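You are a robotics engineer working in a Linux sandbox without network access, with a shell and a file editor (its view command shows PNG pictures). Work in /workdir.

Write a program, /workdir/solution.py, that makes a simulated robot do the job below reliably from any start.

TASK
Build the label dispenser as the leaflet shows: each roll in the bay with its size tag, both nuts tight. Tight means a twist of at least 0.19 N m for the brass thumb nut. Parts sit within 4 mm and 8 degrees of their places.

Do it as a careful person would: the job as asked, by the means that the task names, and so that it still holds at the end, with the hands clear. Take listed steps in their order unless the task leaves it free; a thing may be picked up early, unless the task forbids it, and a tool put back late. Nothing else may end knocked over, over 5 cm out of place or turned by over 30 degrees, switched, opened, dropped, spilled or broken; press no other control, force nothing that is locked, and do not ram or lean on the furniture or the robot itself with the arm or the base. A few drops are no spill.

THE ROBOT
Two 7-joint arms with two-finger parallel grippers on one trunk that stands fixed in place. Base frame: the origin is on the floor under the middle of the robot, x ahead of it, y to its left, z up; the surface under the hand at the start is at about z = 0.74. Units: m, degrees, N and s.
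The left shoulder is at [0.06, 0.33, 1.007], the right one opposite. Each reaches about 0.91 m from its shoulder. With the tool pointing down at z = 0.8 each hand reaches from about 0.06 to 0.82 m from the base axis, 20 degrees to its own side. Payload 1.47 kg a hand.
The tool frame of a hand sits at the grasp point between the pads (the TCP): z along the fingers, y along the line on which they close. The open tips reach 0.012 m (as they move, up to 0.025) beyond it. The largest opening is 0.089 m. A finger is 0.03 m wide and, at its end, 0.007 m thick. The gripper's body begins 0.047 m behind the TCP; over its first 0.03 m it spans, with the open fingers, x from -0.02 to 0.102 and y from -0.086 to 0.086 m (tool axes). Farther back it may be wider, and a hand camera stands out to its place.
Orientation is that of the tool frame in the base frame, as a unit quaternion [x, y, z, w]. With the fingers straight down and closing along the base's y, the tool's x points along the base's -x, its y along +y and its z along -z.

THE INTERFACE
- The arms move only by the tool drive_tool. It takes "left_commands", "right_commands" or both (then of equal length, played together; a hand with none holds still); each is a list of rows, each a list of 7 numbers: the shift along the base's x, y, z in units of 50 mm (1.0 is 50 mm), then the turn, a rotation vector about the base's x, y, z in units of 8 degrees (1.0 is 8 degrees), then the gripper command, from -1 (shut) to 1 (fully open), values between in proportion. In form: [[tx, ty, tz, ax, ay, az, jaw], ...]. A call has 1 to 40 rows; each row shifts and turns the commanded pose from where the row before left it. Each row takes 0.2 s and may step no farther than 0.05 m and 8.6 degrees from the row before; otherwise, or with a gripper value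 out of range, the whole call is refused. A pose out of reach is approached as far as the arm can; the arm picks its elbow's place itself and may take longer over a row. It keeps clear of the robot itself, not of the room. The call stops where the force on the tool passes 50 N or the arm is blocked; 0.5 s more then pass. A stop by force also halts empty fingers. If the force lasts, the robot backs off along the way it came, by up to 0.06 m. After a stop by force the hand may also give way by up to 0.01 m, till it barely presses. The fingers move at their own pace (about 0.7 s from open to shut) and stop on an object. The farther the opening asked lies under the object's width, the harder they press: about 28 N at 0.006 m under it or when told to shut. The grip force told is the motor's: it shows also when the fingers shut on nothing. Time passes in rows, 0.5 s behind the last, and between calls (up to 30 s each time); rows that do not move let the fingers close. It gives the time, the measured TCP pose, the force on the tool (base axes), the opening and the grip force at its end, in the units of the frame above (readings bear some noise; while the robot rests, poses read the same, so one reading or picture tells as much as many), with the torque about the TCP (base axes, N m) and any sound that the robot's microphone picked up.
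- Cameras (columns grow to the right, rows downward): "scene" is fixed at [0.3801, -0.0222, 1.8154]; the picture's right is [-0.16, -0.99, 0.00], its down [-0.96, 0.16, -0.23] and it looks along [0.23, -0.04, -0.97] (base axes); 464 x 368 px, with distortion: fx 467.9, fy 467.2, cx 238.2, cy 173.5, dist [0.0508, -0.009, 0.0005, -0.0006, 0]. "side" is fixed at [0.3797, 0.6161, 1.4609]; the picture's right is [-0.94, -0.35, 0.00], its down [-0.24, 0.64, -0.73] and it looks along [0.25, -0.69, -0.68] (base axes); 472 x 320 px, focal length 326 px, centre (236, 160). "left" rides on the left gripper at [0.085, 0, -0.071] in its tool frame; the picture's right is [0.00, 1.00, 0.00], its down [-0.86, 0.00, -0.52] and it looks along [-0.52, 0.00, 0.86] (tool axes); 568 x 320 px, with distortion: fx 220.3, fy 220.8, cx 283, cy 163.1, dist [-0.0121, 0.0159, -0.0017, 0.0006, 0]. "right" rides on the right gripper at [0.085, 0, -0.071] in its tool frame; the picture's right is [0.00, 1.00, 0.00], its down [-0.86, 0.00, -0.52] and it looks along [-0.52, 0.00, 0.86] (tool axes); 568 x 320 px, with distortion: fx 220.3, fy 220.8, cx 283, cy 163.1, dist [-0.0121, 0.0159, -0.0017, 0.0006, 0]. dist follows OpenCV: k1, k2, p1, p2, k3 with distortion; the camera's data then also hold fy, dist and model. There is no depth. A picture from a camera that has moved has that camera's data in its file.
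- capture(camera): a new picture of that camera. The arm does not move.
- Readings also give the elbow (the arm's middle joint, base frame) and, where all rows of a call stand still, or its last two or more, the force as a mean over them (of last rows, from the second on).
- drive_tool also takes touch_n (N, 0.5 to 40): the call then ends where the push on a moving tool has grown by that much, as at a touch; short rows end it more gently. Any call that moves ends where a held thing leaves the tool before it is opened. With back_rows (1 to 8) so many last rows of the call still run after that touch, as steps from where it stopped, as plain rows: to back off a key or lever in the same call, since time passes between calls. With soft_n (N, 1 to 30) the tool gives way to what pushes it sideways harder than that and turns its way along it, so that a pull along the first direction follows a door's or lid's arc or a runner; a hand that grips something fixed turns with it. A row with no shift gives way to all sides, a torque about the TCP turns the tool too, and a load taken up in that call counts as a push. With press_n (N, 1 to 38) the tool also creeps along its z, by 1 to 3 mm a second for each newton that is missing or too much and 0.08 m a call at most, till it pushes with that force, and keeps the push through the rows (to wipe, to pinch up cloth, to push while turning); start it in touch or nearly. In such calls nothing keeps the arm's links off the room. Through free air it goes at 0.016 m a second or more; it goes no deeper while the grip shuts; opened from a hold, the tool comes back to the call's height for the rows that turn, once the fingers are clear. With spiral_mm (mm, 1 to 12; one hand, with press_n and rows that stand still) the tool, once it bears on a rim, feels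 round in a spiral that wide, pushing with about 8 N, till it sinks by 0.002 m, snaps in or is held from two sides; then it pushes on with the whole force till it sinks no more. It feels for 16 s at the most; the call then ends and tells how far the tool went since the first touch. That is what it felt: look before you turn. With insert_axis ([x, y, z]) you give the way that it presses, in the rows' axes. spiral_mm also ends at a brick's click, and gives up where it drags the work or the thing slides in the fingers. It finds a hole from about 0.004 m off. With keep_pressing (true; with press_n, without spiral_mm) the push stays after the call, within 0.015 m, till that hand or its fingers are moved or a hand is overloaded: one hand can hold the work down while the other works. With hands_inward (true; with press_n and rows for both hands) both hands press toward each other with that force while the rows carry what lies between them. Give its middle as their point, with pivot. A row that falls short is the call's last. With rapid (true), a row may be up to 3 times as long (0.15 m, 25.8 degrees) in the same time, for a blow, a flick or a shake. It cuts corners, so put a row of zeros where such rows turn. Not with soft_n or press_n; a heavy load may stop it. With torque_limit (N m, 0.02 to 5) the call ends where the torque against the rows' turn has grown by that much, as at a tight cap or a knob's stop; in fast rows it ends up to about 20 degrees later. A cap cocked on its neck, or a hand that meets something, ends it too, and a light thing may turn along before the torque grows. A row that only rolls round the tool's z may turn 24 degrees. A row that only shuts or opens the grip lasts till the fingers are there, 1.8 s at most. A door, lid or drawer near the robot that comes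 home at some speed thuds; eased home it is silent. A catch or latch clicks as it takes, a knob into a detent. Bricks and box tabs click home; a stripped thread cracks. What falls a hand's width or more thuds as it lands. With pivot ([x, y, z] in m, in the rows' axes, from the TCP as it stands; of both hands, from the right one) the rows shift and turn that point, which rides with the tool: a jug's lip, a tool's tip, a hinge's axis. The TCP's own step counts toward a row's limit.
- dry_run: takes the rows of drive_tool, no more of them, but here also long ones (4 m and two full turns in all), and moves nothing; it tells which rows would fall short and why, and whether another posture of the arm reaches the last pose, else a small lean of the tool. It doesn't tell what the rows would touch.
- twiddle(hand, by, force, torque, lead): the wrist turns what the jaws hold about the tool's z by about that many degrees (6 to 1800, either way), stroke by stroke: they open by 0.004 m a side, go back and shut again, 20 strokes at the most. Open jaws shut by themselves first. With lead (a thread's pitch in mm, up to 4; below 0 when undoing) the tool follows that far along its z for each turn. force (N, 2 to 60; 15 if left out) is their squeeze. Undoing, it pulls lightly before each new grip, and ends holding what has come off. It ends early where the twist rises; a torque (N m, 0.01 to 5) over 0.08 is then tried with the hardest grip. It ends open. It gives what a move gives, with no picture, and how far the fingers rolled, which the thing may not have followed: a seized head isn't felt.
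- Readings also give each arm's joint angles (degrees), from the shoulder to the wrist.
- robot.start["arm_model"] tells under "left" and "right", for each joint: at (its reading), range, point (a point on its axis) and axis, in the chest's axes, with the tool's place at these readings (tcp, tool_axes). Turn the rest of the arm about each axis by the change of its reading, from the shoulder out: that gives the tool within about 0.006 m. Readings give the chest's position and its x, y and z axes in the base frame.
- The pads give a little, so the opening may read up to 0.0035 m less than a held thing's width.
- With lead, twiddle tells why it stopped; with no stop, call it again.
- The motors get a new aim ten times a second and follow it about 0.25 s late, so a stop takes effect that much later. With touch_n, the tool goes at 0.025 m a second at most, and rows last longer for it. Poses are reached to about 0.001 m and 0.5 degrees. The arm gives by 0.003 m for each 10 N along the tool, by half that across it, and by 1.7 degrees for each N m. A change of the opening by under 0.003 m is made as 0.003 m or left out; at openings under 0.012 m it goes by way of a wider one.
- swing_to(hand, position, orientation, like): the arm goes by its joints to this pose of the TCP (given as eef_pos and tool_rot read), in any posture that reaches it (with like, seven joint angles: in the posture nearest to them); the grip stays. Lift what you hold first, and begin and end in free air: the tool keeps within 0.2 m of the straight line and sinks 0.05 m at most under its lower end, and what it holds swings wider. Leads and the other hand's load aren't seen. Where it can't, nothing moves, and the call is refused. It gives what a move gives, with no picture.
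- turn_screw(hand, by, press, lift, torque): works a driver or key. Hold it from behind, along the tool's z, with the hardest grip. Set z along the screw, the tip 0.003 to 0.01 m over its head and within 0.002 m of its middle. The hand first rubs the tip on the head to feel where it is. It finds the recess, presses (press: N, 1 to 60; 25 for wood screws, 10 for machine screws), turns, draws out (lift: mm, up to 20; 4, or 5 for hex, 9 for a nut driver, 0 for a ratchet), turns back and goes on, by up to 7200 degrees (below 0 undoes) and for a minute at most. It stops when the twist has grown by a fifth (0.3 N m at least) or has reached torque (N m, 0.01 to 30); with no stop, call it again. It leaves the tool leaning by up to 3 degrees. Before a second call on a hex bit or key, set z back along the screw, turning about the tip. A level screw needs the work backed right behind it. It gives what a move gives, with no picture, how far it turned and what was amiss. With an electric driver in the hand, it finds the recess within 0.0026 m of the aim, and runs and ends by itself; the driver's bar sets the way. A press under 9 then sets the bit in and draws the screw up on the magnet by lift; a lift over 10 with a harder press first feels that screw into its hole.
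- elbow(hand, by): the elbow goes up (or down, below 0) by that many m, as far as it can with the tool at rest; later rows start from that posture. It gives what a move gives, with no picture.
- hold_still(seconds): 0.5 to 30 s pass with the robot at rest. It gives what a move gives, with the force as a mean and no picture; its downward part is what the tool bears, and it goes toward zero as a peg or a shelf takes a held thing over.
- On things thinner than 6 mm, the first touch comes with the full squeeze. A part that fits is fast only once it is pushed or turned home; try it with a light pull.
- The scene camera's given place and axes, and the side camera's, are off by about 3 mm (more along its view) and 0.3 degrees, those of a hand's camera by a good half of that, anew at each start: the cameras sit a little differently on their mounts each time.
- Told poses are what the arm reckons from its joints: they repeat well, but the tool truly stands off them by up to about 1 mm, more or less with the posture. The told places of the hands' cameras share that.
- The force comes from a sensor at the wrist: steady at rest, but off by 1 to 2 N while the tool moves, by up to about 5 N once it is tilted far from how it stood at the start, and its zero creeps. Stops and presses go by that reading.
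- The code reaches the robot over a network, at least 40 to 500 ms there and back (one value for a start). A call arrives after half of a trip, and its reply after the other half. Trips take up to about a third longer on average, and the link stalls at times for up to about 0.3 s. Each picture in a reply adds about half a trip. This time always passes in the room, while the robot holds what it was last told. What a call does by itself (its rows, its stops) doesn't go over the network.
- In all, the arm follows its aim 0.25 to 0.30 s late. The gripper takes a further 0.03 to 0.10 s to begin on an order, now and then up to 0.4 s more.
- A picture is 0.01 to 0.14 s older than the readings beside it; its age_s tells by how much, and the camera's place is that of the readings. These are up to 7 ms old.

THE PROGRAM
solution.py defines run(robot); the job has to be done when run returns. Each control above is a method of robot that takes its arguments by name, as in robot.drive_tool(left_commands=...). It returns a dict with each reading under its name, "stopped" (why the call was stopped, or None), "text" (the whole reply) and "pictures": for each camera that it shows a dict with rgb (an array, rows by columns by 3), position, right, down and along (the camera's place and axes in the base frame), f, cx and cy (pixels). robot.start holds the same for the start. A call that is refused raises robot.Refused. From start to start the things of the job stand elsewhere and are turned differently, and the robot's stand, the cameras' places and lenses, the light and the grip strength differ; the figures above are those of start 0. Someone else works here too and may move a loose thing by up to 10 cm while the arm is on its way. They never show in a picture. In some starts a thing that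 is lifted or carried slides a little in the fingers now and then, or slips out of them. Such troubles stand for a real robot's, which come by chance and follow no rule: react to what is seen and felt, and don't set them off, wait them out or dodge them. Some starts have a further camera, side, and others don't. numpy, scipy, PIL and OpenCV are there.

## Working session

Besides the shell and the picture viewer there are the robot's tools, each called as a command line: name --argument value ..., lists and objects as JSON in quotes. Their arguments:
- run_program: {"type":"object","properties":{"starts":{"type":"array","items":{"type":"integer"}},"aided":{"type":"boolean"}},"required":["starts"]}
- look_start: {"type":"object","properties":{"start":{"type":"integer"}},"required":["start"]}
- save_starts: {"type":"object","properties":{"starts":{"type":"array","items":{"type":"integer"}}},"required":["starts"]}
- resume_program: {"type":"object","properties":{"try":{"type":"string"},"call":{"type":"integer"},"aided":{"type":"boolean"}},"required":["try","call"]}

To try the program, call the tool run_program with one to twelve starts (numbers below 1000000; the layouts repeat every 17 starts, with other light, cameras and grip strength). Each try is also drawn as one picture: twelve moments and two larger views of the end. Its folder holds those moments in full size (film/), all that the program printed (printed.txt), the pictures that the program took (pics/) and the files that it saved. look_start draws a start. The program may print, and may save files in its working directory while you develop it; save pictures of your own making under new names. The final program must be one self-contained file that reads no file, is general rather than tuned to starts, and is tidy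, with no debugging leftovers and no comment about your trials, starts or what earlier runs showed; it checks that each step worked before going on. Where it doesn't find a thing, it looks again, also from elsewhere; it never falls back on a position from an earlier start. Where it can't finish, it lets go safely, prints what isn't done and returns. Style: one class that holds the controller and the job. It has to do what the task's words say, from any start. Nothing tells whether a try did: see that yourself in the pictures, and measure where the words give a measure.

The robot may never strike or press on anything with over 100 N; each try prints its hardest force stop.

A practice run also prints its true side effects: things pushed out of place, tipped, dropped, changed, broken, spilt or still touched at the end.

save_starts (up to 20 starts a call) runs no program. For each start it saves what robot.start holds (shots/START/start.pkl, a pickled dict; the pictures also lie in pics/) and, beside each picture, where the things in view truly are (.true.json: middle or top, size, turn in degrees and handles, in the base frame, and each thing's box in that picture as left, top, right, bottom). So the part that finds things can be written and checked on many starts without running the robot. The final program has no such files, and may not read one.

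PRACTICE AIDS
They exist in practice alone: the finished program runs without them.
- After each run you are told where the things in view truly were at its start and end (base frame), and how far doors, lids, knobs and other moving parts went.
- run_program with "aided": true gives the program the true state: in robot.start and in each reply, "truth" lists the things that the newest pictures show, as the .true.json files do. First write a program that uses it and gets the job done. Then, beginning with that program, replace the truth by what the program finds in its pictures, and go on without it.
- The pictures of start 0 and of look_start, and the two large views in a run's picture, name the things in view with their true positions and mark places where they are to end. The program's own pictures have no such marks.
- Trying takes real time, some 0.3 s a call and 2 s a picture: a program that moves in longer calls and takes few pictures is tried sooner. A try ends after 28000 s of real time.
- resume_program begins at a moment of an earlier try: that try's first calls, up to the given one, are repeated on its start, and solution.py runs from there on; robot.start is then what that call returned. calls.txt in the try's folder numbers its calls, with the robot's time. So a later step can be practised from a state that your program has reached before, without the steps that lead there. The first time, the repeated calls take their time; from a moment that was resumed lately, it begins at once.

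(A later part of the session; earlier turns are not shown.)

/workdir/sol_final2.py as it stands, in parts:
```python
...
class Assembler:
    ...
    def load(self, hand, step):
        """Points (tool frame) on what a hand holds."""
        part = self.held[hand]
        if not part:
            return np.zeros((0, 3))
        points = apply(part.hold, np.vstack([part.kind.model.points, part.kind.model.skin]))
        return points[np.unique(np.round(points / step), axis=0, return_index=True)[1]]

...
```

run_program --starts '[208,209,210,211,212,213,214,215,216,217,218,219]'

```text
start 208: the program ran to its end; ended at 1849 s after 826 calls; force stops 0; side effects: none; picture: runs/032_start208/film.png
truly, at the start (base frame, m): dispenser base middle [0.6, 0.0, 0.762], turned -90.0 degrees; notched cheek middle [0.463, -0.203, 0.775], turned -90.0 degrees; notched cheek middle [0.463, -0.248, 0.775], turned -90.0 degrees; roll divider middle [0.613, -0.202, 0.775], turned -90.0 degrees; roll divider middle [0.613, -0.247, 0.775], turned -90.0 degrees; roll divider middle [0.613, -0.292, 0.775], turned -90.0 degrees; bed roller middle [0.539, -0.348, 0.764], turned 0.0 degrees; bed roller middle [0.539, -0.398, 0.764], turned 0.0 degrees; small size roll middle [0.57, 0.35, 0.78], turned -90.0 degrees; small size tag middle [0.485, 0.263, 0.764], turned -90.0 degrees; medium size roll middle [0.675, 0.24, 0.786], turned -90.0 degrees; medium size tag middle [0.485, 0.391, 0.764], turned -90.0 degrees; large size roll middle [0.57, 0.24, 0.784], turned -90.0 degrees; large size tag middle [0.485, 0.199, 0.764], turned -90.0 degrees; extra large size roll middle [0.676, 0.331, 0.782], turned 87.0 degrees; extra large size tag middle [0.485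, 0.327, 0.764], turned -90.0 degrees
truly, at the end (base frame, m): dispenser base middle [0.6, 0.0, 0.762], turned -90.0 degrees; notched cheek middle [0.633, -0.134, 0.775], turned -90.0 degrees; notched cheek middle [0.633, 0.135, 0.775], turned -90.0 degrees; roll divider middle [0.633, 0.068, 0.775], turned -90.0 degrees; roll divider middle [0.633, -0.066, 0.775], turned -90.0 degrees; roll divider middle [0.633, 0.0, 0.775], turned -90.0 degrees; bed roller middle [0.657, 0.0, 0.77], turned 90.0 degrees; bed roller middle [0.608, 0.001, 0.77], turned 90.0 degrees; small size roll middle [0.632, 0.101, 0.801], turned -90.0 degrees; small size tag middle [0.514, 0.101, 0.764], turned -90.0 degrees; medium size roll middle [0.633, 0.034, 0.808], turned -90.0 degrees; medium size tag middle [0.514, 0.034, 0.764], turned -90.0 degrees; large size roll middle [0.633, -0.034, 0.806], turned -90.0 degrees; large size tag middle [0.514, -0.033, 0.764], turned -90.0 degrees; extra large size roll middle [0.633, -0.1, 0.803], turned -90.0 degrees; extra large size tag middle [0.514, -0.101, 0.764], turned -90.0 degrees
The dispenser is built.

start 209: the program ran to its end; ended at 1831 s after 798 calls; force stops 0; side effects: none; picture: runs/032_start209/film.png
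truly, at the start (base frame, m): dispenser base middle [0.5, 0.0, 0.762], turned -90.0 degrees; notched cheek middle [0.385, -0.2, 0.775], turned -90.0 degrees; notched cheek middle [0.385, -0.245, 0.775], turned -90.0 degrees; roll divider middle [0.535, -0.2, 0.775], turned -90.0 degrees; roll divider middle [0.535, -0.245, 0.775], turned -90.0 degrees; roll divider middle [0.535, -0.29, 0.775], turned -90.0 degrees; bed roller middle [0.46, -0.345, 0.764], turned 0.0 degrees; bed roller middle [0.46, -0.395, 0.764], turned 0.0 degrees; small size roll middle [0.47, 0.35, 0.78], turned -90.0 degrees; small size tag middle [0.385, 0.263, 0.764], turned -90.0 degrees; medium size roll middle [0.575, 0.24, 0.786], turned -90.0 degrees; medium size tag middle [0.385, 0.391, 0.764], turned -90.0 degrees; large size roll middle [0.47, 0.24, 0.784], turned -90.0 degrees; large size tag middle [0.385, 0.199, 0.764], turned -90.0 degrees; extra large size roll middle [0.575, 0.35, 0.782], turned -90.0 degrees; extra large size tag middle [0.385, 0.327, 0.764], turned -90.0 degrees
truly, at the end (base frame, m): dispenser base middle [0.5, 0.0, 0.762], turned -90.0 degrees; notched cheek middle [0.533, 0.134, 0.775], turned -90.0 degrees; notched cheek middle [0.533, -0.134, 0.775], turned -90.0 degrees; roll divider middle [0.532, 0.067, 0.775], turned -90.0 degrees; roll divider middle [0.533, -0.067, 0.775], turned -90.0 degrees; roll divider middle [0.532, 0.0, 0.775], turned -90.0 degrees; bed roller middle [0.558, 0.0, 0.77], turned 90.0 degrees; bed roller middle [0.509, 0.0, 0.77], turned 90.0 degrees; small size roll middle [0.533, 0.1, 0.801], turned -90.0 degrees; small size tag middle [0.413, 0.1, 0.764], turned -90.0 degrees; medium size roll middle [0.533,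 0.032, 0.808], turned -90.0 degrees; medium size tag middle [0.414, 0.034, 0.764], turned -90.0 degrees; large size roll middle [0.533, -0.034, 0.806], turned -90.0 degrees; large size tag middle [0.414, -0.034, 0.764], turned -90.0 degrees; extra large size roll middle [0.533, -0.101, 0.803], turned -90.0 degrees; extra large size tag middle [0.414, -0.1, 0.764], turned -90.0 degrees
The dispenser is built.

start 210: the program ran to its end; ended at 1708 s after 899 calls; force stops 0; side effects: none; picture: runs/032_start210/film.png
truly, at the start (base frame, m): dispenser base middle [0.55, 0.0, 0.762], turned -90.0 degrees; notched cheek middle [0.435, -0.2, 0.775], turned -90.0 degrees; notched cheek middle [0.435, -0.245, 0.775], turned -90.0 degrees; roll divider middle [0.585, -0.2, 0.775], turned -90.0 degrees; roll divider middle [0.585, -0.245, 0.775], turned -90.0 degrees; roll divider middle [0.585, -0.29, 0.775], turned -90.0 degrees; bed roller middle [0.51, -0.345, 0.764], turned 0.0 degrees; bed roller middle [0.51, -0.395, 0.764], turned 0.0 degrees; small size roll middle [0.52, 0.35, 0.78], turned -90.0 degrees; small size tag middle [0.435, 0.263, 0.764], turned -90.0 degrees; medium size roll middle [0.625, 0.24, 0.786], turned -90.0 degrees; medium size tag middle [0.435, 0.391, 0.764], turned -90.0 degrees; large size roll middle [0.52, 0.24, 0.784], turned -90.0 degrees; large size tag middle [0.435, 0.199, 0.764], turned -90.0 degrees; extra large size roll middle [0.625, 0.35, 0.782], turned -90.0 degrees; extra large size tag middle [0.435, 0.327, 0.764], turned -90.0 degrees
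truly, at the end (base frame, m): dispenser base middle [0.55, 0.0, 0.762], turned -90.0 degrees; notched cheek middle [0.583, -0.134, 0.775], turned -90.0 degrees; notched cheek middle [0.583, 0.134, 0.775], turned -90.0 degrees; roll divider middle [0.583, 0.067, 0.775], turned -90.0 degrees; roll divider middle [0.583, -0.067, 0.775], turned -90.0 degrees; roll divider middle [0.583, 0.0, 0.775], turned -90.0 degrees; bed roller middle [0.608, 0.0, 0.77], turned 90.0 degrees; bed roller middle [0.558, 0.001, 0.77], turned 90.0 degrees; small size roll middle [0.583, 0.1, 0.801], turned -90.0 degrees; small size tag middle [0.464, 0.101, 0.764], turned -90.0 degrees; medium size roll middle [0.583, 0.033, 0.808], turned -90.0 degrees; medium size tag middle [0.464, 0.034, 0.764], turned -90.0 degrees; large size roll middle [0.583, -0.034, 0.806], turned -90.0 degrees; large size tag middle [0.464, -0.034, 0.764], turned -90.0 degrees; extra large size roll middle [0.583, -0.101, 0.803], turned -90.0 degrees; extra large size tag middle [0.464, -0.1, 0.764], turned -90.0 degrees
Setback: stopped in row 3 (right hand): the held thing left the tool; the commanded pose is now the measured one.
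The dispenser is built.

start 211: the program ran to its end; ended at 1736 s after 855 calls; force stops 0; side effects: none; picture: runs/032_start211/film.png
truly, at the start (base frame, m): dispenser base middle [0.6, 0.0, 0.762], turned -90.0 degrees; notched cheek middle [0.485, -0.2, 0.775], turned -90.0 degrees; notched cheek middle [0.485, -0.245, 0.775], turned -90.0 degrees; roll divider middle [0.635, -0.2, 0.775], turned -90.0 degrees; roll divider middle [0.635, -0.245, 0.775], turned -90.0 degrees; roll divider middle [0.635, -0.29, 0.775], turned -90.0 degrees; bed roller middle [0.56, -0.345, 0.764], turned 0.0 degrees; bed roller middle [0.56, -0.395, 0.764], turned 0.0 degrees; small size roll middle [0.57, 0.35, 0.78], turned -90.0 degrees; small size tag middle [0.485, 0.263, 0.764], turned -90.0 degrees; medium size roll middle [0.675, 0.24, 0.786], turned -90.0 degrees; medium size tag middle [0.485, 0.391, 0.764], turned -90.0 degrees; large size roll middle [0.57, 0.24, 0.784], turned -90.0 degrees; large size tag middle [0.485, 0.199, 0.764], turned -90.0 degrees; extra large size roll middle [0.675, 0.35, 0.782], turned -90.0 degrees; extra large size tag middle [0.485, 0.327, 0.764], turned -90.0 degrees
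truly, at the end (base frame, m): dispenser base middle [0.6, 0.0, 0.762], turned -90.0 degrees; notched cheek middle [0.633, 0.134, 0.775], turned -90.0 degrees; notched cheek middle [0.633, -0.134, 0.775], turned -90.0 degrees; roll divider middle [0.634, 0.067, 0.775], turned -90.0 degrees; roll divider middle [0.633, -0.067, 0.775], turned -90.0 degrees; roll divider middle [0.633, 0.0, 0.775], turned -90.0 degrees; bed roller middle [0.658, 0.0, 0.77], turned 90.0 degrees; bed roller middle [0.608, 0.0, 0.77], turned 90.0 degrees; small size roll middle [0.633, 0.1, 0.801], turned -90.0 degrees; small size tag middle [0.514, 0.1, 0.764], turned -90.0 degrees; medium size roll middle [0.633, 0.034, 0.808], turned -90.0 degrees; medium size tag middle [0.514, 0.034, 0.764], turned -90.0 degrees; large size roll middle [0.633, -0.033, 0.806], turned -90.0 degrees; large size tag middle [0.514, -0.033, 0.764], turned -90.0 degrees; extra large size roll middle [0.633, -0.101, 0.803], turned -90.0 degrees; extra large size tag middle [0.514, -0.1, 0.764], turned -90.0 degrees
Setback: stopped in row 3 (left hand): the held thing left the tool; the commanded pose is now the measured one.
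Setback: stopped (left hand): the held thing left the tool; the commanded pose is now the measured one.
The dispenser is built.

start 212: the program ran to its end; ended at 2092 s after 887 calls; force stops 0; side effects: none; picture: runs/032_start212/film.png
truly, at the start (base frame, m): dispenser base middle [0.55, -0.1, 0.762], turned -90.0 degrees; notched cheek middle [0.435, -0.3, 0.775], turned -90.0 degrees; notched cheek middle [0.435, -0.345, 0.775], turned -90.0 degrees; roll divider middle [0.585, -0.3, 0.775], turned -90.0 degrees; roll divider middle [0.585, -0.345, 0.775], turned -90.0 degrees; roll divider middle [0.585, -0.39, 0.775], turned -90.0 degrees; bed roller middle [0.51, -0.445, 0.764], turned 0.0 degrees; bed roller middle [0.51, -0.495, 0.764], turned 0.0 degrees; small size roll middle [0.52, 0.25, 0.78], turned -90.0 degrees; small size tag middle [0.435, 0.163, 0.764], turned -90.0 degrees; medium size roll middle [0.625, 0.14, 0.786], turned -90.0 degrees; medium size tag middle [0.435, 0.291, 0.764], turned -90.0 degrees; large size roll middle [0.52, 0.14, 0.784], turned -90.0 degrees; large size tag middle [0.435, 0.099, 0.764], turned -90.0 degrees; extra large size roll middle [0.625, 0.25, 0.782], turned -90.0 degrees; extra large size tag middle [0.435, 0.227, 0.764], turned -90.0 degrees
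truly, at the end (base frame, m): dispenser base middle [0.55, -0.1, 0.762], turned -90.0 degrees; notched cheek middle [0.583, -0.234, 0.775], turned -90.0 degrees; notched cheek middle [0.583, 0.034, 0.775], turned -90.0 degrees; roll divider middle [0.583, -0.033, 0.775], turned -90.0 degrees; roll divider middle [0.584, -0.167, 0.775], turned -90.0 degrees; roll divider middle [0.583, -0.1, 0.775], turned -90.0 degrees; bed roller middle [0.608, -0.1, 0.77], turned 90.0 degrees; bed roller middle [0.559, -0.1, 0.77], turned 90.0 degrees; small size roll middle [0.583, 0.0, 0.801], turned -90.0 degrees; small size tag middle [0.464, 0.001, 0.764], turned -90.0 degrees; medium size roll middle [0.583, -0.066, 0.808], turned -90.0 degrees; medium size tag middle [0.464, -0.066, 0.764], turned -90.0 degrees; large size roll middle [0.583, -0.133, 0.806], turned -90.0 degrees; large size tag middle [0.464, -0.133, 0.764], turned -90.0 degrees; extra large size roll middle [0.584, -0.2, 0.803], turned -90.0 degrees; extra large size tag middle [0.464, -0.201, 0.764], turned -90.0 degrees
The dispenser is built.

start 213: the program ran to its end; ended at 2331 s after 1089 calls; force stops 0; side effects: none; picture: runs/032_start213/film.png
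truly, at the start (base frame, m): dispenser base middle [0.65, -0.1, 0.762], turned -90.0 degrees; notched cheek middle [0.535, -0.3, 0.775], turned -90.0 degrees; notched cheek middle [0.535, -0.345, 0.775], turned -90.0 degrees; roll divider middle [0.685, -0.3, 0.775], turned -90.0 degrees; roll divider middle [0.685, -0.345, 0.775], turned -90.0 degrees; roll divider middle [0.685, -0.39, 0.775], turned -90.0 degrees; bed roller middle [0.61, -0.445, 0.764], turned 0.0 degrees; bed roller middle [0.61, -0.495, 0.764], turned 0.0 degrees; small size roll middle [0.62, 0.25, 0.78], turned -90.0 degrees; small size tag middle [0.535, 0.163, 0.764], turned -90.0 degrees; medium size roll middle [0.725, 0.14, 0.786], turned -90.0 degrees; medium size tag middle [0.535, 0.291, 0.764], turned -90.0 degrees; large size roll middle [0.62, 0.14, 0.784], turned -90.0 degrees; large size tag middle [0.535, 0.099, 0.764], turned -90.0 degrees; extra large size roll middle [0.725, 0.25, 0.782], turned -90.0 degrees; extra large size tag middle [0.535, 0.227, 0.764], turned -90.0 degrees
truly, at the end (base frame, m): dispenser base middle [0.65, -0.1, 0.762], turned -90.0 degrees; notched cheek middle [0.683, -0.234, 0.775], turned -90.0 degrees; notched cheek middle [0.683, 0.034, 0.775], turned -90.0 degrees; roll divider middle [0.683, -0.033, 0.775], turned -90.0 degrees; roll divider middle [0.683, -0.1, 0.775], turned -90.0 degrees; roll divider middle [0.683, -0.167, 0.775], turned -90.0 degrees; bed roller middle [0.707, -0.1, 0.77], turned 90.0 degrees; bed roller middle [0.658, -0.1, 0.77], turned 90.0 degrees; small size roll middle [0.683, 0.001, 0.801], turned -90.0 degrees; small size tag middle [0.564, -0.001, 0.767], turned -90.0 degrees; medium size roll middle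 [0.683, -0.066, 0.808], turned -90.0 degrees; medium size tag middle [0.564, -0.067, 0.764], turned -90.0 degrees; large size roll middle [0.683, -0.133, 0.806], turned -90.0 degrees; large size tag middle [0.564, -0.133, 0.764], turned -90.0 degrees; extra large size roll middle [0.683, -0.2, 0.803], turned -90.0 degrees; extra large size tag middle [0.564, -0.2, 0.764], turned -90.0 degrees
Setback: there is no free way for the right hand.
Setback: the S tag has slipped out of the fingers.
Setback: the S tag does not go into its seat.
Setback: the S tag does not go into its seat.
The dispenser is built.

start 214: the program ran to its end; ended at 2100 s after 1080 calls; force stops 0; side effects: none; picture: runs/032_start214/film.png
truly, at the start (base frame, m): dispenser base middle [0.5, 0.0, 0.762], turned -90.0 degrees; notched cheek middle [0.385, -0.2, 0.775], turned -90.0 degrees; notched cheek middle [0.385, -0.245, 0.775], turned -90.0 degrees; roll divider middle [0.535, -0.2, 0.775], turned -90.0 degrees; roll divider middle [0.535, -0.245, 0.775], turned -90.0 degrees; roll divider middle [0.535, -0.29, 0.775], turned -90.0 degrees; bed roller middle [0.46, -0.345, 0.764], turned 0.0 degrees; bed roller middle [0.46, -0.395, 0.764], turned 0.0 degrees; small size roll middle [0.47, 0.35, 0.78], turned -90.0 degrees; small size tag middle [0.385, 0.263, 0.764], turned -90.0 degrees; medium size roll middle [0.575, 0.24, 0.786], turned -90.0 degrees; medium size tag middle [0.385, 0.391, 0.764], turned -90.0 degrees; large size roll middle [0.47, 0.24, 0.784], turned -90.0 degrees; large size tag middle [0.385, 0.199, 0.764], turned -90.0 degrees; extra large size roll middle [0.575, 0.35, 0.782], turned -90.0 degrees; extra large size tag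 middle [0.385, 0.327, 0.764], turned -90.0 degrees
truly, at the end (base frame, m): dispenser base middle [0.5, 0.0, 0.762], turned -90.0 degrees; notched cheek middle [0.533, -0.134, 0.775], turned -90.0 degrees; notched cheek middle [0.533, 0.134, 0.775], turned -90.0 degrees; roll divider middle [0.533, 0.067, 0.775], turned -90.0 degrees; roll divider middle [0.533, -0.067, 0.775], turned -90.0 degrees; roll divider middle [0.533, 0.0, 0.775], turned -90.0 degrees; bed roller middle [0.558, 0.0, 0.77], turned 90.0 degrees; bed roller middle [0.508, 0.0, 0.77], turned 90.0 degrees; small size roll middle [0.533, 0.1, 0.801], turned -90.0 degrees; small size tag middle [0.414, 0.1, 0.764], turned -90.0 degrees; medium size roll middle [0.533, 0.033, 0.808], turned -90.0 degrees; medium size tag middle [0.413, 0.034, 0.764], turned -90.0 degrees; large size roll middle [0.533, -0.034, 0.806], turned -90.0 degrees; large size tag middle [0.414, -0.033, 0.764], turned -90.0 degrees; extra large size roll middle [0.533, -0.101, 0.803], turned -90.0 degrees; extra large size tag middle [0.414, -0.101, 0.764], turned -90.0 degrees
Setback: stopped in row 4 (left hand): the held thing left the tool; the commanded pose is now the measured one.
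Setback: stopped (left hand): the held thing left the tool; the commanded pose is now the measured one.
Setback: stopped in row 4 (left hand): the held thing left the tool; the commanded pose is now the measured one.
Setback: the fingers miss the M tag.
The dispenser is built.

start 215: the program ran to its end; ended at 1752 s after 813 calls; force stops 0; side effects: none; picture: runs/032_start215/film.png
truly, at the start (base frame, m): dispenser base middle [0.6, 0.0, 0.762], turned -90.0 degrees; notched cheek middle [0.485, -0.2, 0.775], turned -90.0 degrees; notched cheek middle [0.485, -0.245, 0.775], turned -90.0 degrees; roll divider middle [0.635, -0.2, 0.775], turned -90.0 degrees; roll divider middle [0.635, -0.245, 0.775], turned -90.0 degrees; roll divider middle [0.635, -0.29, 0.775], turned -90.0 degrees; bed roller middle [0.56, -0.345, 0.764], turned 0.0 degrees; bed roller middle [0.56, -0.395, 0.764], turned 0.0 degrees; small size roll middle [0.57, 0.35, 0.78], turned -90.0 degrees; small size tag middle [0.485, 0.263, 0.764], turned -90.0 degrees; medium size roll middle [0.694, 0.436, 0.783], turned 83.0 degrees; medium size tag middle [0.485, 0.391, 0.764], turned -90.0 degrees; large size roll middle [0.57, 0.24, 0.784], turned -90.0 degrees; large size tag middle [0.485, 0.199, 0.764], turned -90.0 degrees; extra large size roll middle [0.675, 0.35, 0.782], turned -90.0 degrees; extra large size tag middle [0.485, 0.327, 0.764], turned -90.0 degrees
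truly, at the end (base frame, m): dispenser base middle [0.6, 0.0, 0.762], turned -90.0 degrees; notched cheek middle [0.633, 0.134, 0.775], turned -90.0 degrees; notched cheek middle [0.633, -0.134, 0.775], turned -90.0 degrees; roll divider middle [0.632, 0.067, 0.775], turned -90.0 degrees; roll divider middle [0.633, -0.067, 0.775], turned -90.0 degrees; roll divider middle [0.633, 0.0, 0.775], turned -90.0 degrees; bed roller middle [0.658, 0.0, 0.77], turned 90.0 degrees; bed roller middle [0.608, -0.001, 0.77], turned 90.0 degrees; small size roll middle [0.633, 0.101, 0.801], turned -90.0 degrees; small size tag middle [0.514, 0.1, 0.764], turned -90.0 degrees; medium size roll middle [0.633, 0.034, 0.808], turned -90.0 degrees; medium size tag middle [0.514, 0.033, 0.764], turned -90.0 degrees; large size roll middle [0.633, -0.034, 0.806], turned -90.0 degrees; large size tag middle [0.514, -0.033, 0.764], turned -90.0 degrees; extra large size roll middle [0.633, -0.101, 0.803], turned -90.0 degrees; extra large size tag middle [0.514, -0.1, 0.764], turned -90.0 degrees
Setback: the nut is not tight yet.
The dispenser is built.

start 216: the program ran to its end; ended at 1803 s after 799 calls; force stops 0; side effects: none; picture: runs/032_start216/film.png
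truly, at the start (base frame, m): dispenser base middle [0.65, 0.0, 0.762], turned -90.0 degrees; notched cheek middle [0.535, -0.2, 0.775], turned -90.0 degrees; notched cheek middle [0.535, -0.245, 0.775], turned -90.0 degrees; roll divider middle [0.685, -0.2, 0.775], turned -90.0 degrees; roll divider middle [0.685, -0.245, 0.775], turned -90.0 degrees; roll divider middle [0.685, -0.29, 0.775], turned -90.0 degrees; bed roller middle [0.61, -0.345, 0.764], turned 0.0 degrees; bed roller middle [0.61, -0.395, 0.764], turned 0.0 degrees; small size roll middle [0.62, 0.35, 0.78], turned -90.0 degrees; small size tag middle [0.535, 0.263, 0.764], turned -90.0 degrees; medium size roll middle [0.725, 0.24, 0.786], turned -90.0 degrees; medium size tag middle [0.535, 0.391, 0.764], turned -90.0 degrees; large size roll middle [0.454, 0.271, 0.784], turned 161.0 degrees; large size tag middle [0.535, 0.199, 0.764], turned -90.0 degrees; extra large size roll middle [0.725, 0.35, 0.782], turned -90.0 degrees; extra large size tag middle [0.535, 0.327, 0.764], turned -90.0 degrees
truly, at the end (base frame, m): dispenser base middle [0.65, 0.0, 0.762], turned -90.0 degrees; notched cheek middle [0.683, -0.134, 0.775], turned -90.0 degrees; notched cheek middle [0.683, 0.134, 0.775], turned -90.0 degrees; roll divider middle [0.683, 0.067, 0.775], turned -90.0 degrees; roll divider middle [0.683, -0.067, 0.775], turned -90.0 degrees; roll divider middle [0.683, 0.0, 0.775], turned -90.0 degrees; bed roller middle [0.658, 0.0, 0.77], turned 90.0 degrees; bed roller middle [0.708, 0.0, 0.77], turned 90.0 degrees; small size roll middle [0.683, 0.1, 0.801], turned -90.0 degrees; small size tag middle [0.564, 0.1, 0.764], turned -90.0 degrees; medium size roll middle [0.683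, 0.033, 0.808], turned -90.0 degrees; medium size tag middle [0.564, 0.033, 0.764], turned -90.0 degrees; large size roll middle [0.683, -0.034, 0.806], turned -90.0 degrees; large size tag middle [0.564, -0.033, 0.764], turned -90.0 degrees; extra large size roll middle [0.683, -0.101, 0.803], turned -90.0 degrees; extra large size tag middle [0.564, -0.101, 0.764], turned -90.0 degrees
The dispenser is built.

start 217: the program ran to its end; ended at 1585 s after 853 calls; force stops 0; side effects: none; picture: runs/032_start217/film.png
truly, at the start (base frame, m): dispenser base middle [0.5, 0.0, 0.762], turned -90.0 degrees; notched cheek middle [0.385, -0.2, 0.775], turned -90.0 degrees; notched cheek middle [0.385, -0.245, 0.775], turned -90.0 degrees; roll divider middle [0.535, -0.2, 0.775], turned -90.0 degrees; roll divider middle [0.535, -0.245, 0.775], turned -90.0 degrees; roll divider middle [0.535, -0.29, 0.775], turned -90.0 degrees; bed roller middle [0.46, -0.345, 0.764], turned 0.0 degrees; bed roller middle [0.46, -0.395, 0.764], turned 0.0 degrees; small size roll middle [0.47, 0.35, 0.78], turned -90.0 degrees; small size tag middle [0.385, 0.263, 0.764], turned -90.0 degrees; medium size roll middle [0.575, 0.24, 0.786], turned -90.0 degrees; medium size tag middle [0.385, 0.391, 0.764], turned -90.0 degrees; large size roll middle [0.47, 0.24, 0.784], turned -90.0 degrees; large size tag middle [0.385, 0.199, 0.764], turned -90.0 degrees; extra large size roll middle [0.575, 0.35, 0.782], turned -90.0 degrees; extra large size tag middle [0.385, 0.327, 0.764], turned -90.0 degrees
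truly, at the end (base frame, m): dispenser base middle [0.5, 0.0, 0.762], turned -90.0 degrees; notched cheek middle [0.534, 0.134, 0.775], turned -90.0 degrees; notched cheek middle [0.533, -0.134, 0.775], turned -90.0 degrees; roll divider middle [0.534, 0.067, 0.775], turned -90.0 degrees; roll divider middle [0.533, -0.067, 0.775], turned -90.0 degrees; roll divider middle [0.533, 0.0, 0.775], turned -90.0 degrees; bed roller middle [0.558, 0.002, 0.77], turned 90.0 degrees; bed roller middle [0.509, 0.001, 0.77], turned 90.0 degrees; small size roll middle [0.534, 0.101, 0.801], turned -90.0 degrees; small size tag middle [0.414, 0.1, 0.764], turned -90.0 degrees; medium size roll middle [0.534, 0.034, 0.808], turned -90.0 degrees; medium size tag middle [0.414, 0.033, 0.764], turned -90.0 degrees; large size roll middle [0.534, -0.033, 0.806], turned -90.0 degrees; large size tag middle [0.414, -0.033, 0.764], turned -90.0 degrees; extra large size roll middle [0.533, -0.1, 0.803], turned -90.0 degrees; extra large size tag middle [0.414, -0.1, 0.764], turned -91.0 degrees
Setback: stopped in row 4 (left hand): the held thing left the tool; the commanded pose is now the measured one.
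The dispenser is built.

start 218: the program ran to its end; ended at 1675 s after 850 calls; force stops 0; side effects: none; picture: runs/032_start218/film.png
truly, at the start (base frame, m): dispenser base middle [0.55, 0.0, 0.762], turned -90.0 degrees; notched cheek middle [0.435, -0.2, 0.775], turned -90.0 degrees; notched cheek middle [0.435, -0.245, 0.775], turned -90.0 degrees; roll divider middle [0.585, -0.2, 0.775], turned -90.0 degrees; roll divider middle [0.585, -0.245, 0.775], turned -90.0 degrees; roll divider middle [0.585, -0.29, 0.775], turned -90.0 degrees; bed roller middle [0.51, -0.345, 0.764], turned 0.0 degrees; bed roller middle [0.51, -0.395, 0.764], turned 0.0 degrees; small size roll middle [0.52, 0.35, 0.78], turned -90.0 degrees; small size tag middle [0.435, 0.263, 0.764], turned -90.0 degrees; medium size roll middle [0.578, 0.211, 0.787], turned -64.0 degrees; medium size tag middle [0.435, 0.391, 0.764], turned -90.0 degrees; large size roll middle [0.357, 0.216, 0.784], turned -5.0 degrees; large size tag middle [0.435, 0.199, 0.764], turned -90.0 degrees; extra large size roll middle [0.625, 0.35, 0.782], turned -90.0 degrees; extra large size tag middle [0.435, 0.327, 0.764], turned -90.0 degrees
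truly, at the end (base frame, m): dispenser base middle [0.55, 0.0, 0.762], turned -90.0 degrees; notched cheek middle [0.583, 0.134, 0.775], turned -90.0 degrees; notched cheek middle [0.584, -0.134, 0.775], turned -90.0 degrees; roll divider middle [0.583, 0.067, 0.775], turned -90.0 degrees; roll divider middle [0.583, -0.067, 0.775], turned -90.0 degrees; roll divider middle [0.583, 0.0, 0.775], turned -90.0 degrees; bed roller middle [0.608, 0.0, 0.77], turned 90.0 degrees; bed roller middle [0.559, 0.0, 0.77], turned 90.0 degrees; small size roll middle [0.583, 0.101, 0.801], turned -90.0 degrees; small size tag middle [0.464, 0.1, 0.764], turned -90.0 degrees; medium size roll middle [0.583, 0.034, 0.808], turned -90.0 degrees; medium size tag middle [0.464, 0.034, 0.764], turned -90.0 degrees; large size roll middle [0.583, -0.034, 0.806], turned -90.0 degrees; large size tag middle [0.464, -0.033, 0.764], turned -90.0 degrees; extra large size roll middle [0.583, -0.101, 0.803], turned -90.0 degrees; extra large size tag middle [0.464, -0.1, 0.764], turned -90.0 degrees
Setback: stopped in row 7 (right hand): the held thing left the tool; the commanded pose is now the measured one.
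Setback: stopped in row 7 (left hand): the held thing left the tool; the commanded pose is now the measured one.
The dispenser is built.

start 219: the program ran to its end; ended at 2059 s after 885 calls; force stops 0; side effects: none; picture: runs/032_start219/film.png
truly, at the start (base frame, m): dispenser base middle [0.5, -0.1, 0.762], turned -90.0 degrees; notched cheek middle [0.385, -0.3, 0.775], turned -90.0 degrees; notched cheek middle [0.385, -0.345, 0.775], turned -90.0 degrees; roll divider middle [0.535, -0.3, 0.775], turned -90.0 degrees; roll divider middle [0.535, -0.345, 0.775], turned -90.0 degrees; roll divider middle [0.535, -0.39, 0.775], turned -90.0 degrees; bed roller middle [0.46, -0.445, 0.764], turned 0.0 degrees; bed roller middle [0.46, -0.495, 0.764], turned 0.0 degrees; small size roll middle [0.473, 0.272, 0.78], turned 78.0 degrees; small size tag middle [0.385, 0.163, 0.764], turned -90.0 degrees; medium size roll middle [0.575, 0.14, 0.786], turned -90.0 degrees; medium size tag middle [0.385, 0.291, 0.764], turned -90.0 degrees; large size roll middle [0.31, 0.333, 0.782], turned -80.0 degrees; large size tag middle [0.385, 0.099, 0.764], turned -90.0 degrees; extra large size roll middle [0.575, 0.25, 0.782], turned -90.0 degrees; extra large size tag middle [0.385, 0.227, 0.764], turned -90.0 degrees
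truly, at the end (base frame, m): dispenser base middle [0.5, -0.1, 0.762], turned -90.0 degrees; notched cheek middle [0.533, 0.034, 0.775], turned -90.0 degrees; notched cheek middle [0.533, -0.234, 0.775], turned -90.0 degrees; roll divider middle [0.533, -0.033, 0.775], turned -90.0 degrees; roll divider middle [0.533, -0.1, 0.775], turned -90.0 degrees; roll divider middle [0.533, -0.167, 0.775], turned -90.0 degrees; bed roller middle [0.558, -0.1, 0.77], turned 90.0 degrees; bed roller middle [0.508, -0.101, 0.77], turned 90.0 degrees; small size roll middle [0.533, 0.002, 0.801], turned -90.0 degrees; small size tag middle [0.414, 0.0, 0.764], turned -90.0 degrees; medium size roll middle [0.533, -0.067, 0.808], turned -90.0 degrees; medium size tag middle [0.414, -0.067, 0.764], turned -90.0 degrees; large size roll middle [0.533, -0.133, 0.806], turned -90.0 degrees; large size tag middle [0.413, -0.133, 0.764], turned -90.0 degrees; extra large size roll middle [0.533, -0.2, 0.803], turned -90.0 degrees; extra large size tag middle [0.414, -0.201, 0.764], turned -90.0 degrees
The dispenser is built.
```

```bash
cd /workdir && cat t79.py && ls runs/032_start213/pics | grep png | tail -70 | tr '\n' ' '; ls runs/032_start213/film
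```

```text
import cv2,glob,sys,json,numpy as np
run,lo,hi=sys.argv[1],int(sys.argv[2]),int(sys.argv[3]); ims=[]
for f in sorted(glob.glob('runs/%s/pics/*.png'%run),key=lambda f:int(f.split('/')[-1].split('_')[0])):
    n=int(f.split('/')[-1].split('_')[0])
    if lo<=n<=hi:
        im=np.ascontiguousarray(cv2.imread(f)[::-1,::-1]); d=json.load(open(f[:-3]+'json'))
        cv2.putText(im,f.split('/')[-1][:-4]+' '+str(np.round(d['position'],3)),(5,15),0,.5,(0,255,0),1); ims.append(im)
while len(ims)%3: ims.append(ims[0]*0)
cv2.imwrite('v/a.png',np.vstack([np.hstack(ims[i:i+3]) for i in range(0,len(ims),3)]))
658_left.png 659_right.png 669_left.png 670_right.png 672_left.png 675_left.png 680_right.png 693_left.png 694_right.png 703_left.png 704_right.png 706_left.png 709_left.png 714_left.png 731_left.png 732_right.png 736_left.png 737_right.png 748_left.png 749_right.png 753_left.png 755_left.png 759_left.png 776_left.png 779_left.png 781_left.png 784_left.png 789_left.png 804_left.png 805_right.png 815_left.png 816_right.png 820_left.png 822_left.png 828_right.png 842_left.png 843_right.png 854_left.png 855_right.png 858_left.png 862_left.png 866_left.png 881_left.png 882_right.png 893_left.png 894_right.png 898_left.png 900_left.png 904_left.png 919_left.png 920_right.png 923_left.png 924_right.png 935_left.png 936_right.png 940_left.png 942_left.png 944_right.png 947_right.png 949_right.png 951_right.png 956_right.png 958_right.png 963_left.png 965_left.png 973_right.png 988_left.png 989_right.png 997_left.png 998_right.png 00_0s.png
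01_43s.png
02_121s.png
03_196s.png
04_306s.png
05_480s.png
06_794s.png
07_1019s.png
08_1287s.png
09_1584s.png
10_1950s.png
11_2331s.png
```

View /workdir/runs/032_start213/film.png

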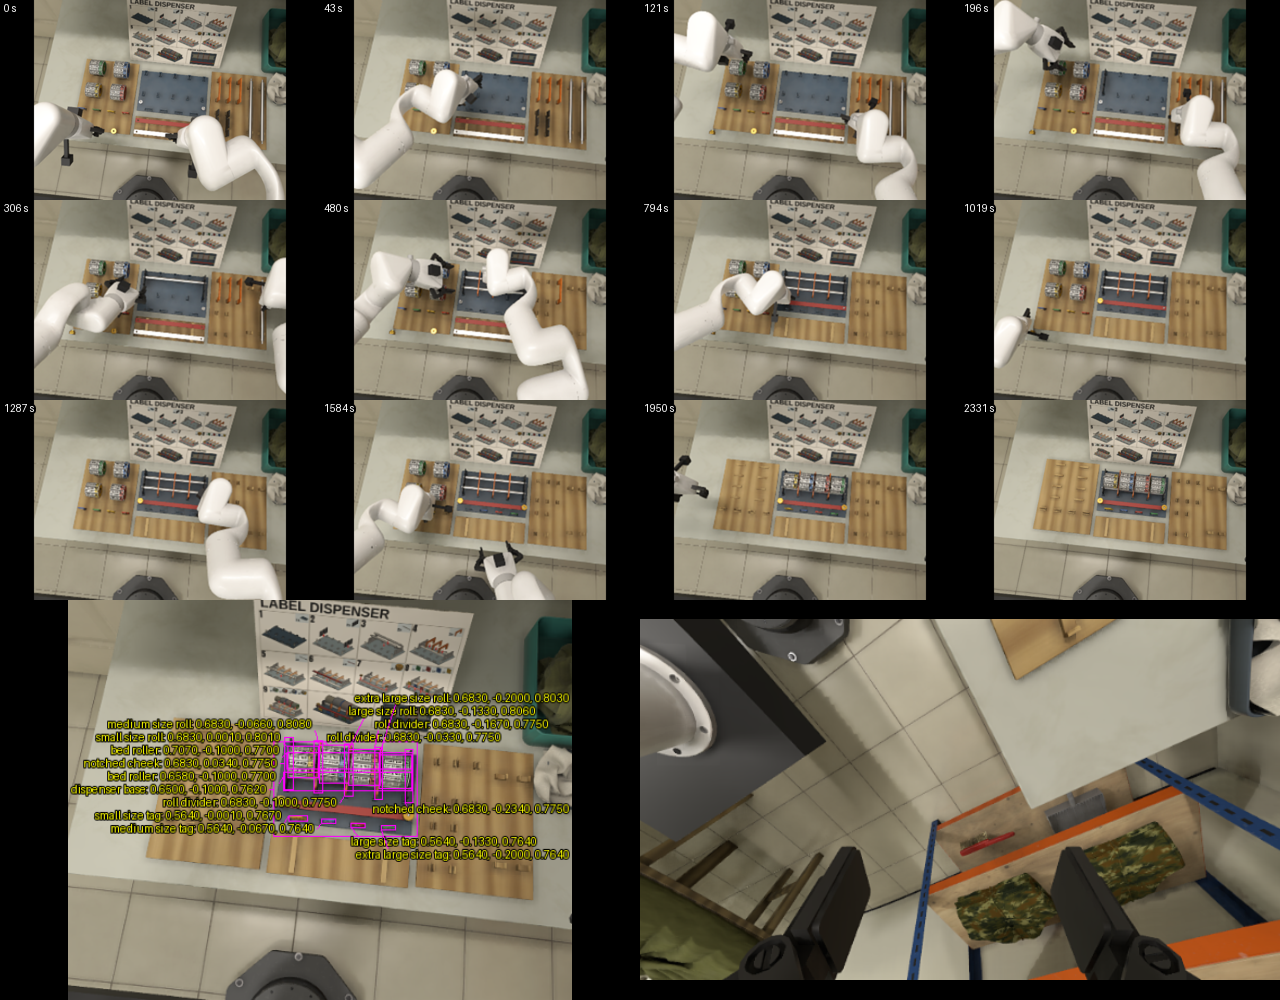

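```bash
cd /workdir && ls runs/032_start213/pics | grep png | sort -n | awk -F_ '$1>=640' | tr '\n' ' '; python t79.py 032_start213 1040 1300; python -c "
import cv2; print(cv2.imread('/workdir/v/a.png').shape)"
```

```text
640_left.png 645_right.png 658_left.png 659_right.png 669_left.png 670_right.png 672_left.png 675_left.png 680_right.png 693_left.png 694_right.png 703_left.png 704_right.png 706_left.png 709_left.png 714_left.png 731_left.png 732_right.png 736_left.png 737_right.png 748_left.png 749_right.png 753_left.png 755_left.png 759_left.png 776_left.png 779_left.png 781_left.png 784_left.png 789_left.png 804_left.png 805_right.png 815_left.png 816_right.png 820_left.png 822_left.png 828_right.png 842_left.png 843_right.png 854_left.png 855_right.png 858_left.png 862_left.png 866_left.png 881_left.png 882_right.png 893_left.png 894_right.png 898_left.png 900_left.png 904_left.png 919_left.png 920_right.png 923_left.png 924_right.png 935_left.png 936_right.png 940_left.png 942_left.png 944_right.png 947_right.png 949_right.png 951_right.png 956_right.png 958_right.png 963_left.png 965_left.png 973_right.png 988_left.png 989_right.png 997_left.png 998_right.png 1005_left.png 1006_right.png 1018_left.png 1019_right.png 1029_left.png 1030_right.png 1050_right.png 1052_right.png 1059_left.png 1074_left.png 1075_right.png 1081_left.png 1082_right.png 1091_left.png 1092_right.png 1103_left.png 1104_right.png 1114_left.png 1115_right.png 1135_right.png 1138_right.png 1140_right.png 1143_right.png 1145_right.png 1148_right.png 1151_right.png 1155_right.png (2240, 1704, 3)
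```

```bash
cd /workdir && cat > t80.py <<'E'
import cv2,glob,sys,json,numpy as np
run=sys.argv[1]; P=np.array(eval(sys.argv[2])); lo,hi=int(sys.argv[3]),int(sys.argv[4]); ims=[]
for f in sorted(glob.glob('runs/%s/pics/*.png'%run),key=lambda f:int(f.split('/')[-1].split('_')[0])):
    n=int(f.split('/')[-1].split('_')[0])
    if lo<=n<=hi:
        im=cv2.imread(f); d=json.load(open(f[:-3]+'json')); q=P-d['position']; z=q@d['along']
        u,v=d['cx']+d['f']*(q@d['right'])/z,d['cy']+d['f']*(q@d['down'])/z
        if z<0 or not(0<u<im.shape[1] and 0<v<im.shape[0]): continue
        s=240/(d['f']*.075/z); up=np.array([d['right'][2],d['down'][2]]); a=np.degrees(np.arctan2(up[0],-up[1]))
        M=cv2.getRotationMatrix2D((u,v),a,s); M[:,2]+=[120-u,120-v]
        c=cv2.warpAffine(im,M,(240,240),flags=cv2.INTER_CUBIC); cv2.putText(c,f.split('/')[-1][:-4],(5,15),0,.5,(0,255,0),1); ims.append(c)
while len(ims)%6: ims.append(ims[0]*0)
cv2.imwrite('v/a.png',np.vstack([np.hstack(ims[i:i+6]) for i in range(0,len(ims),6)]))
E
python t80.py 032_start213 "[.564,0,.768]" 930 1200; cp v/a.png v/b.png; python t80.py 032_start213 "[.564,0,.768]" 685 790
```

```text
(no output)
```

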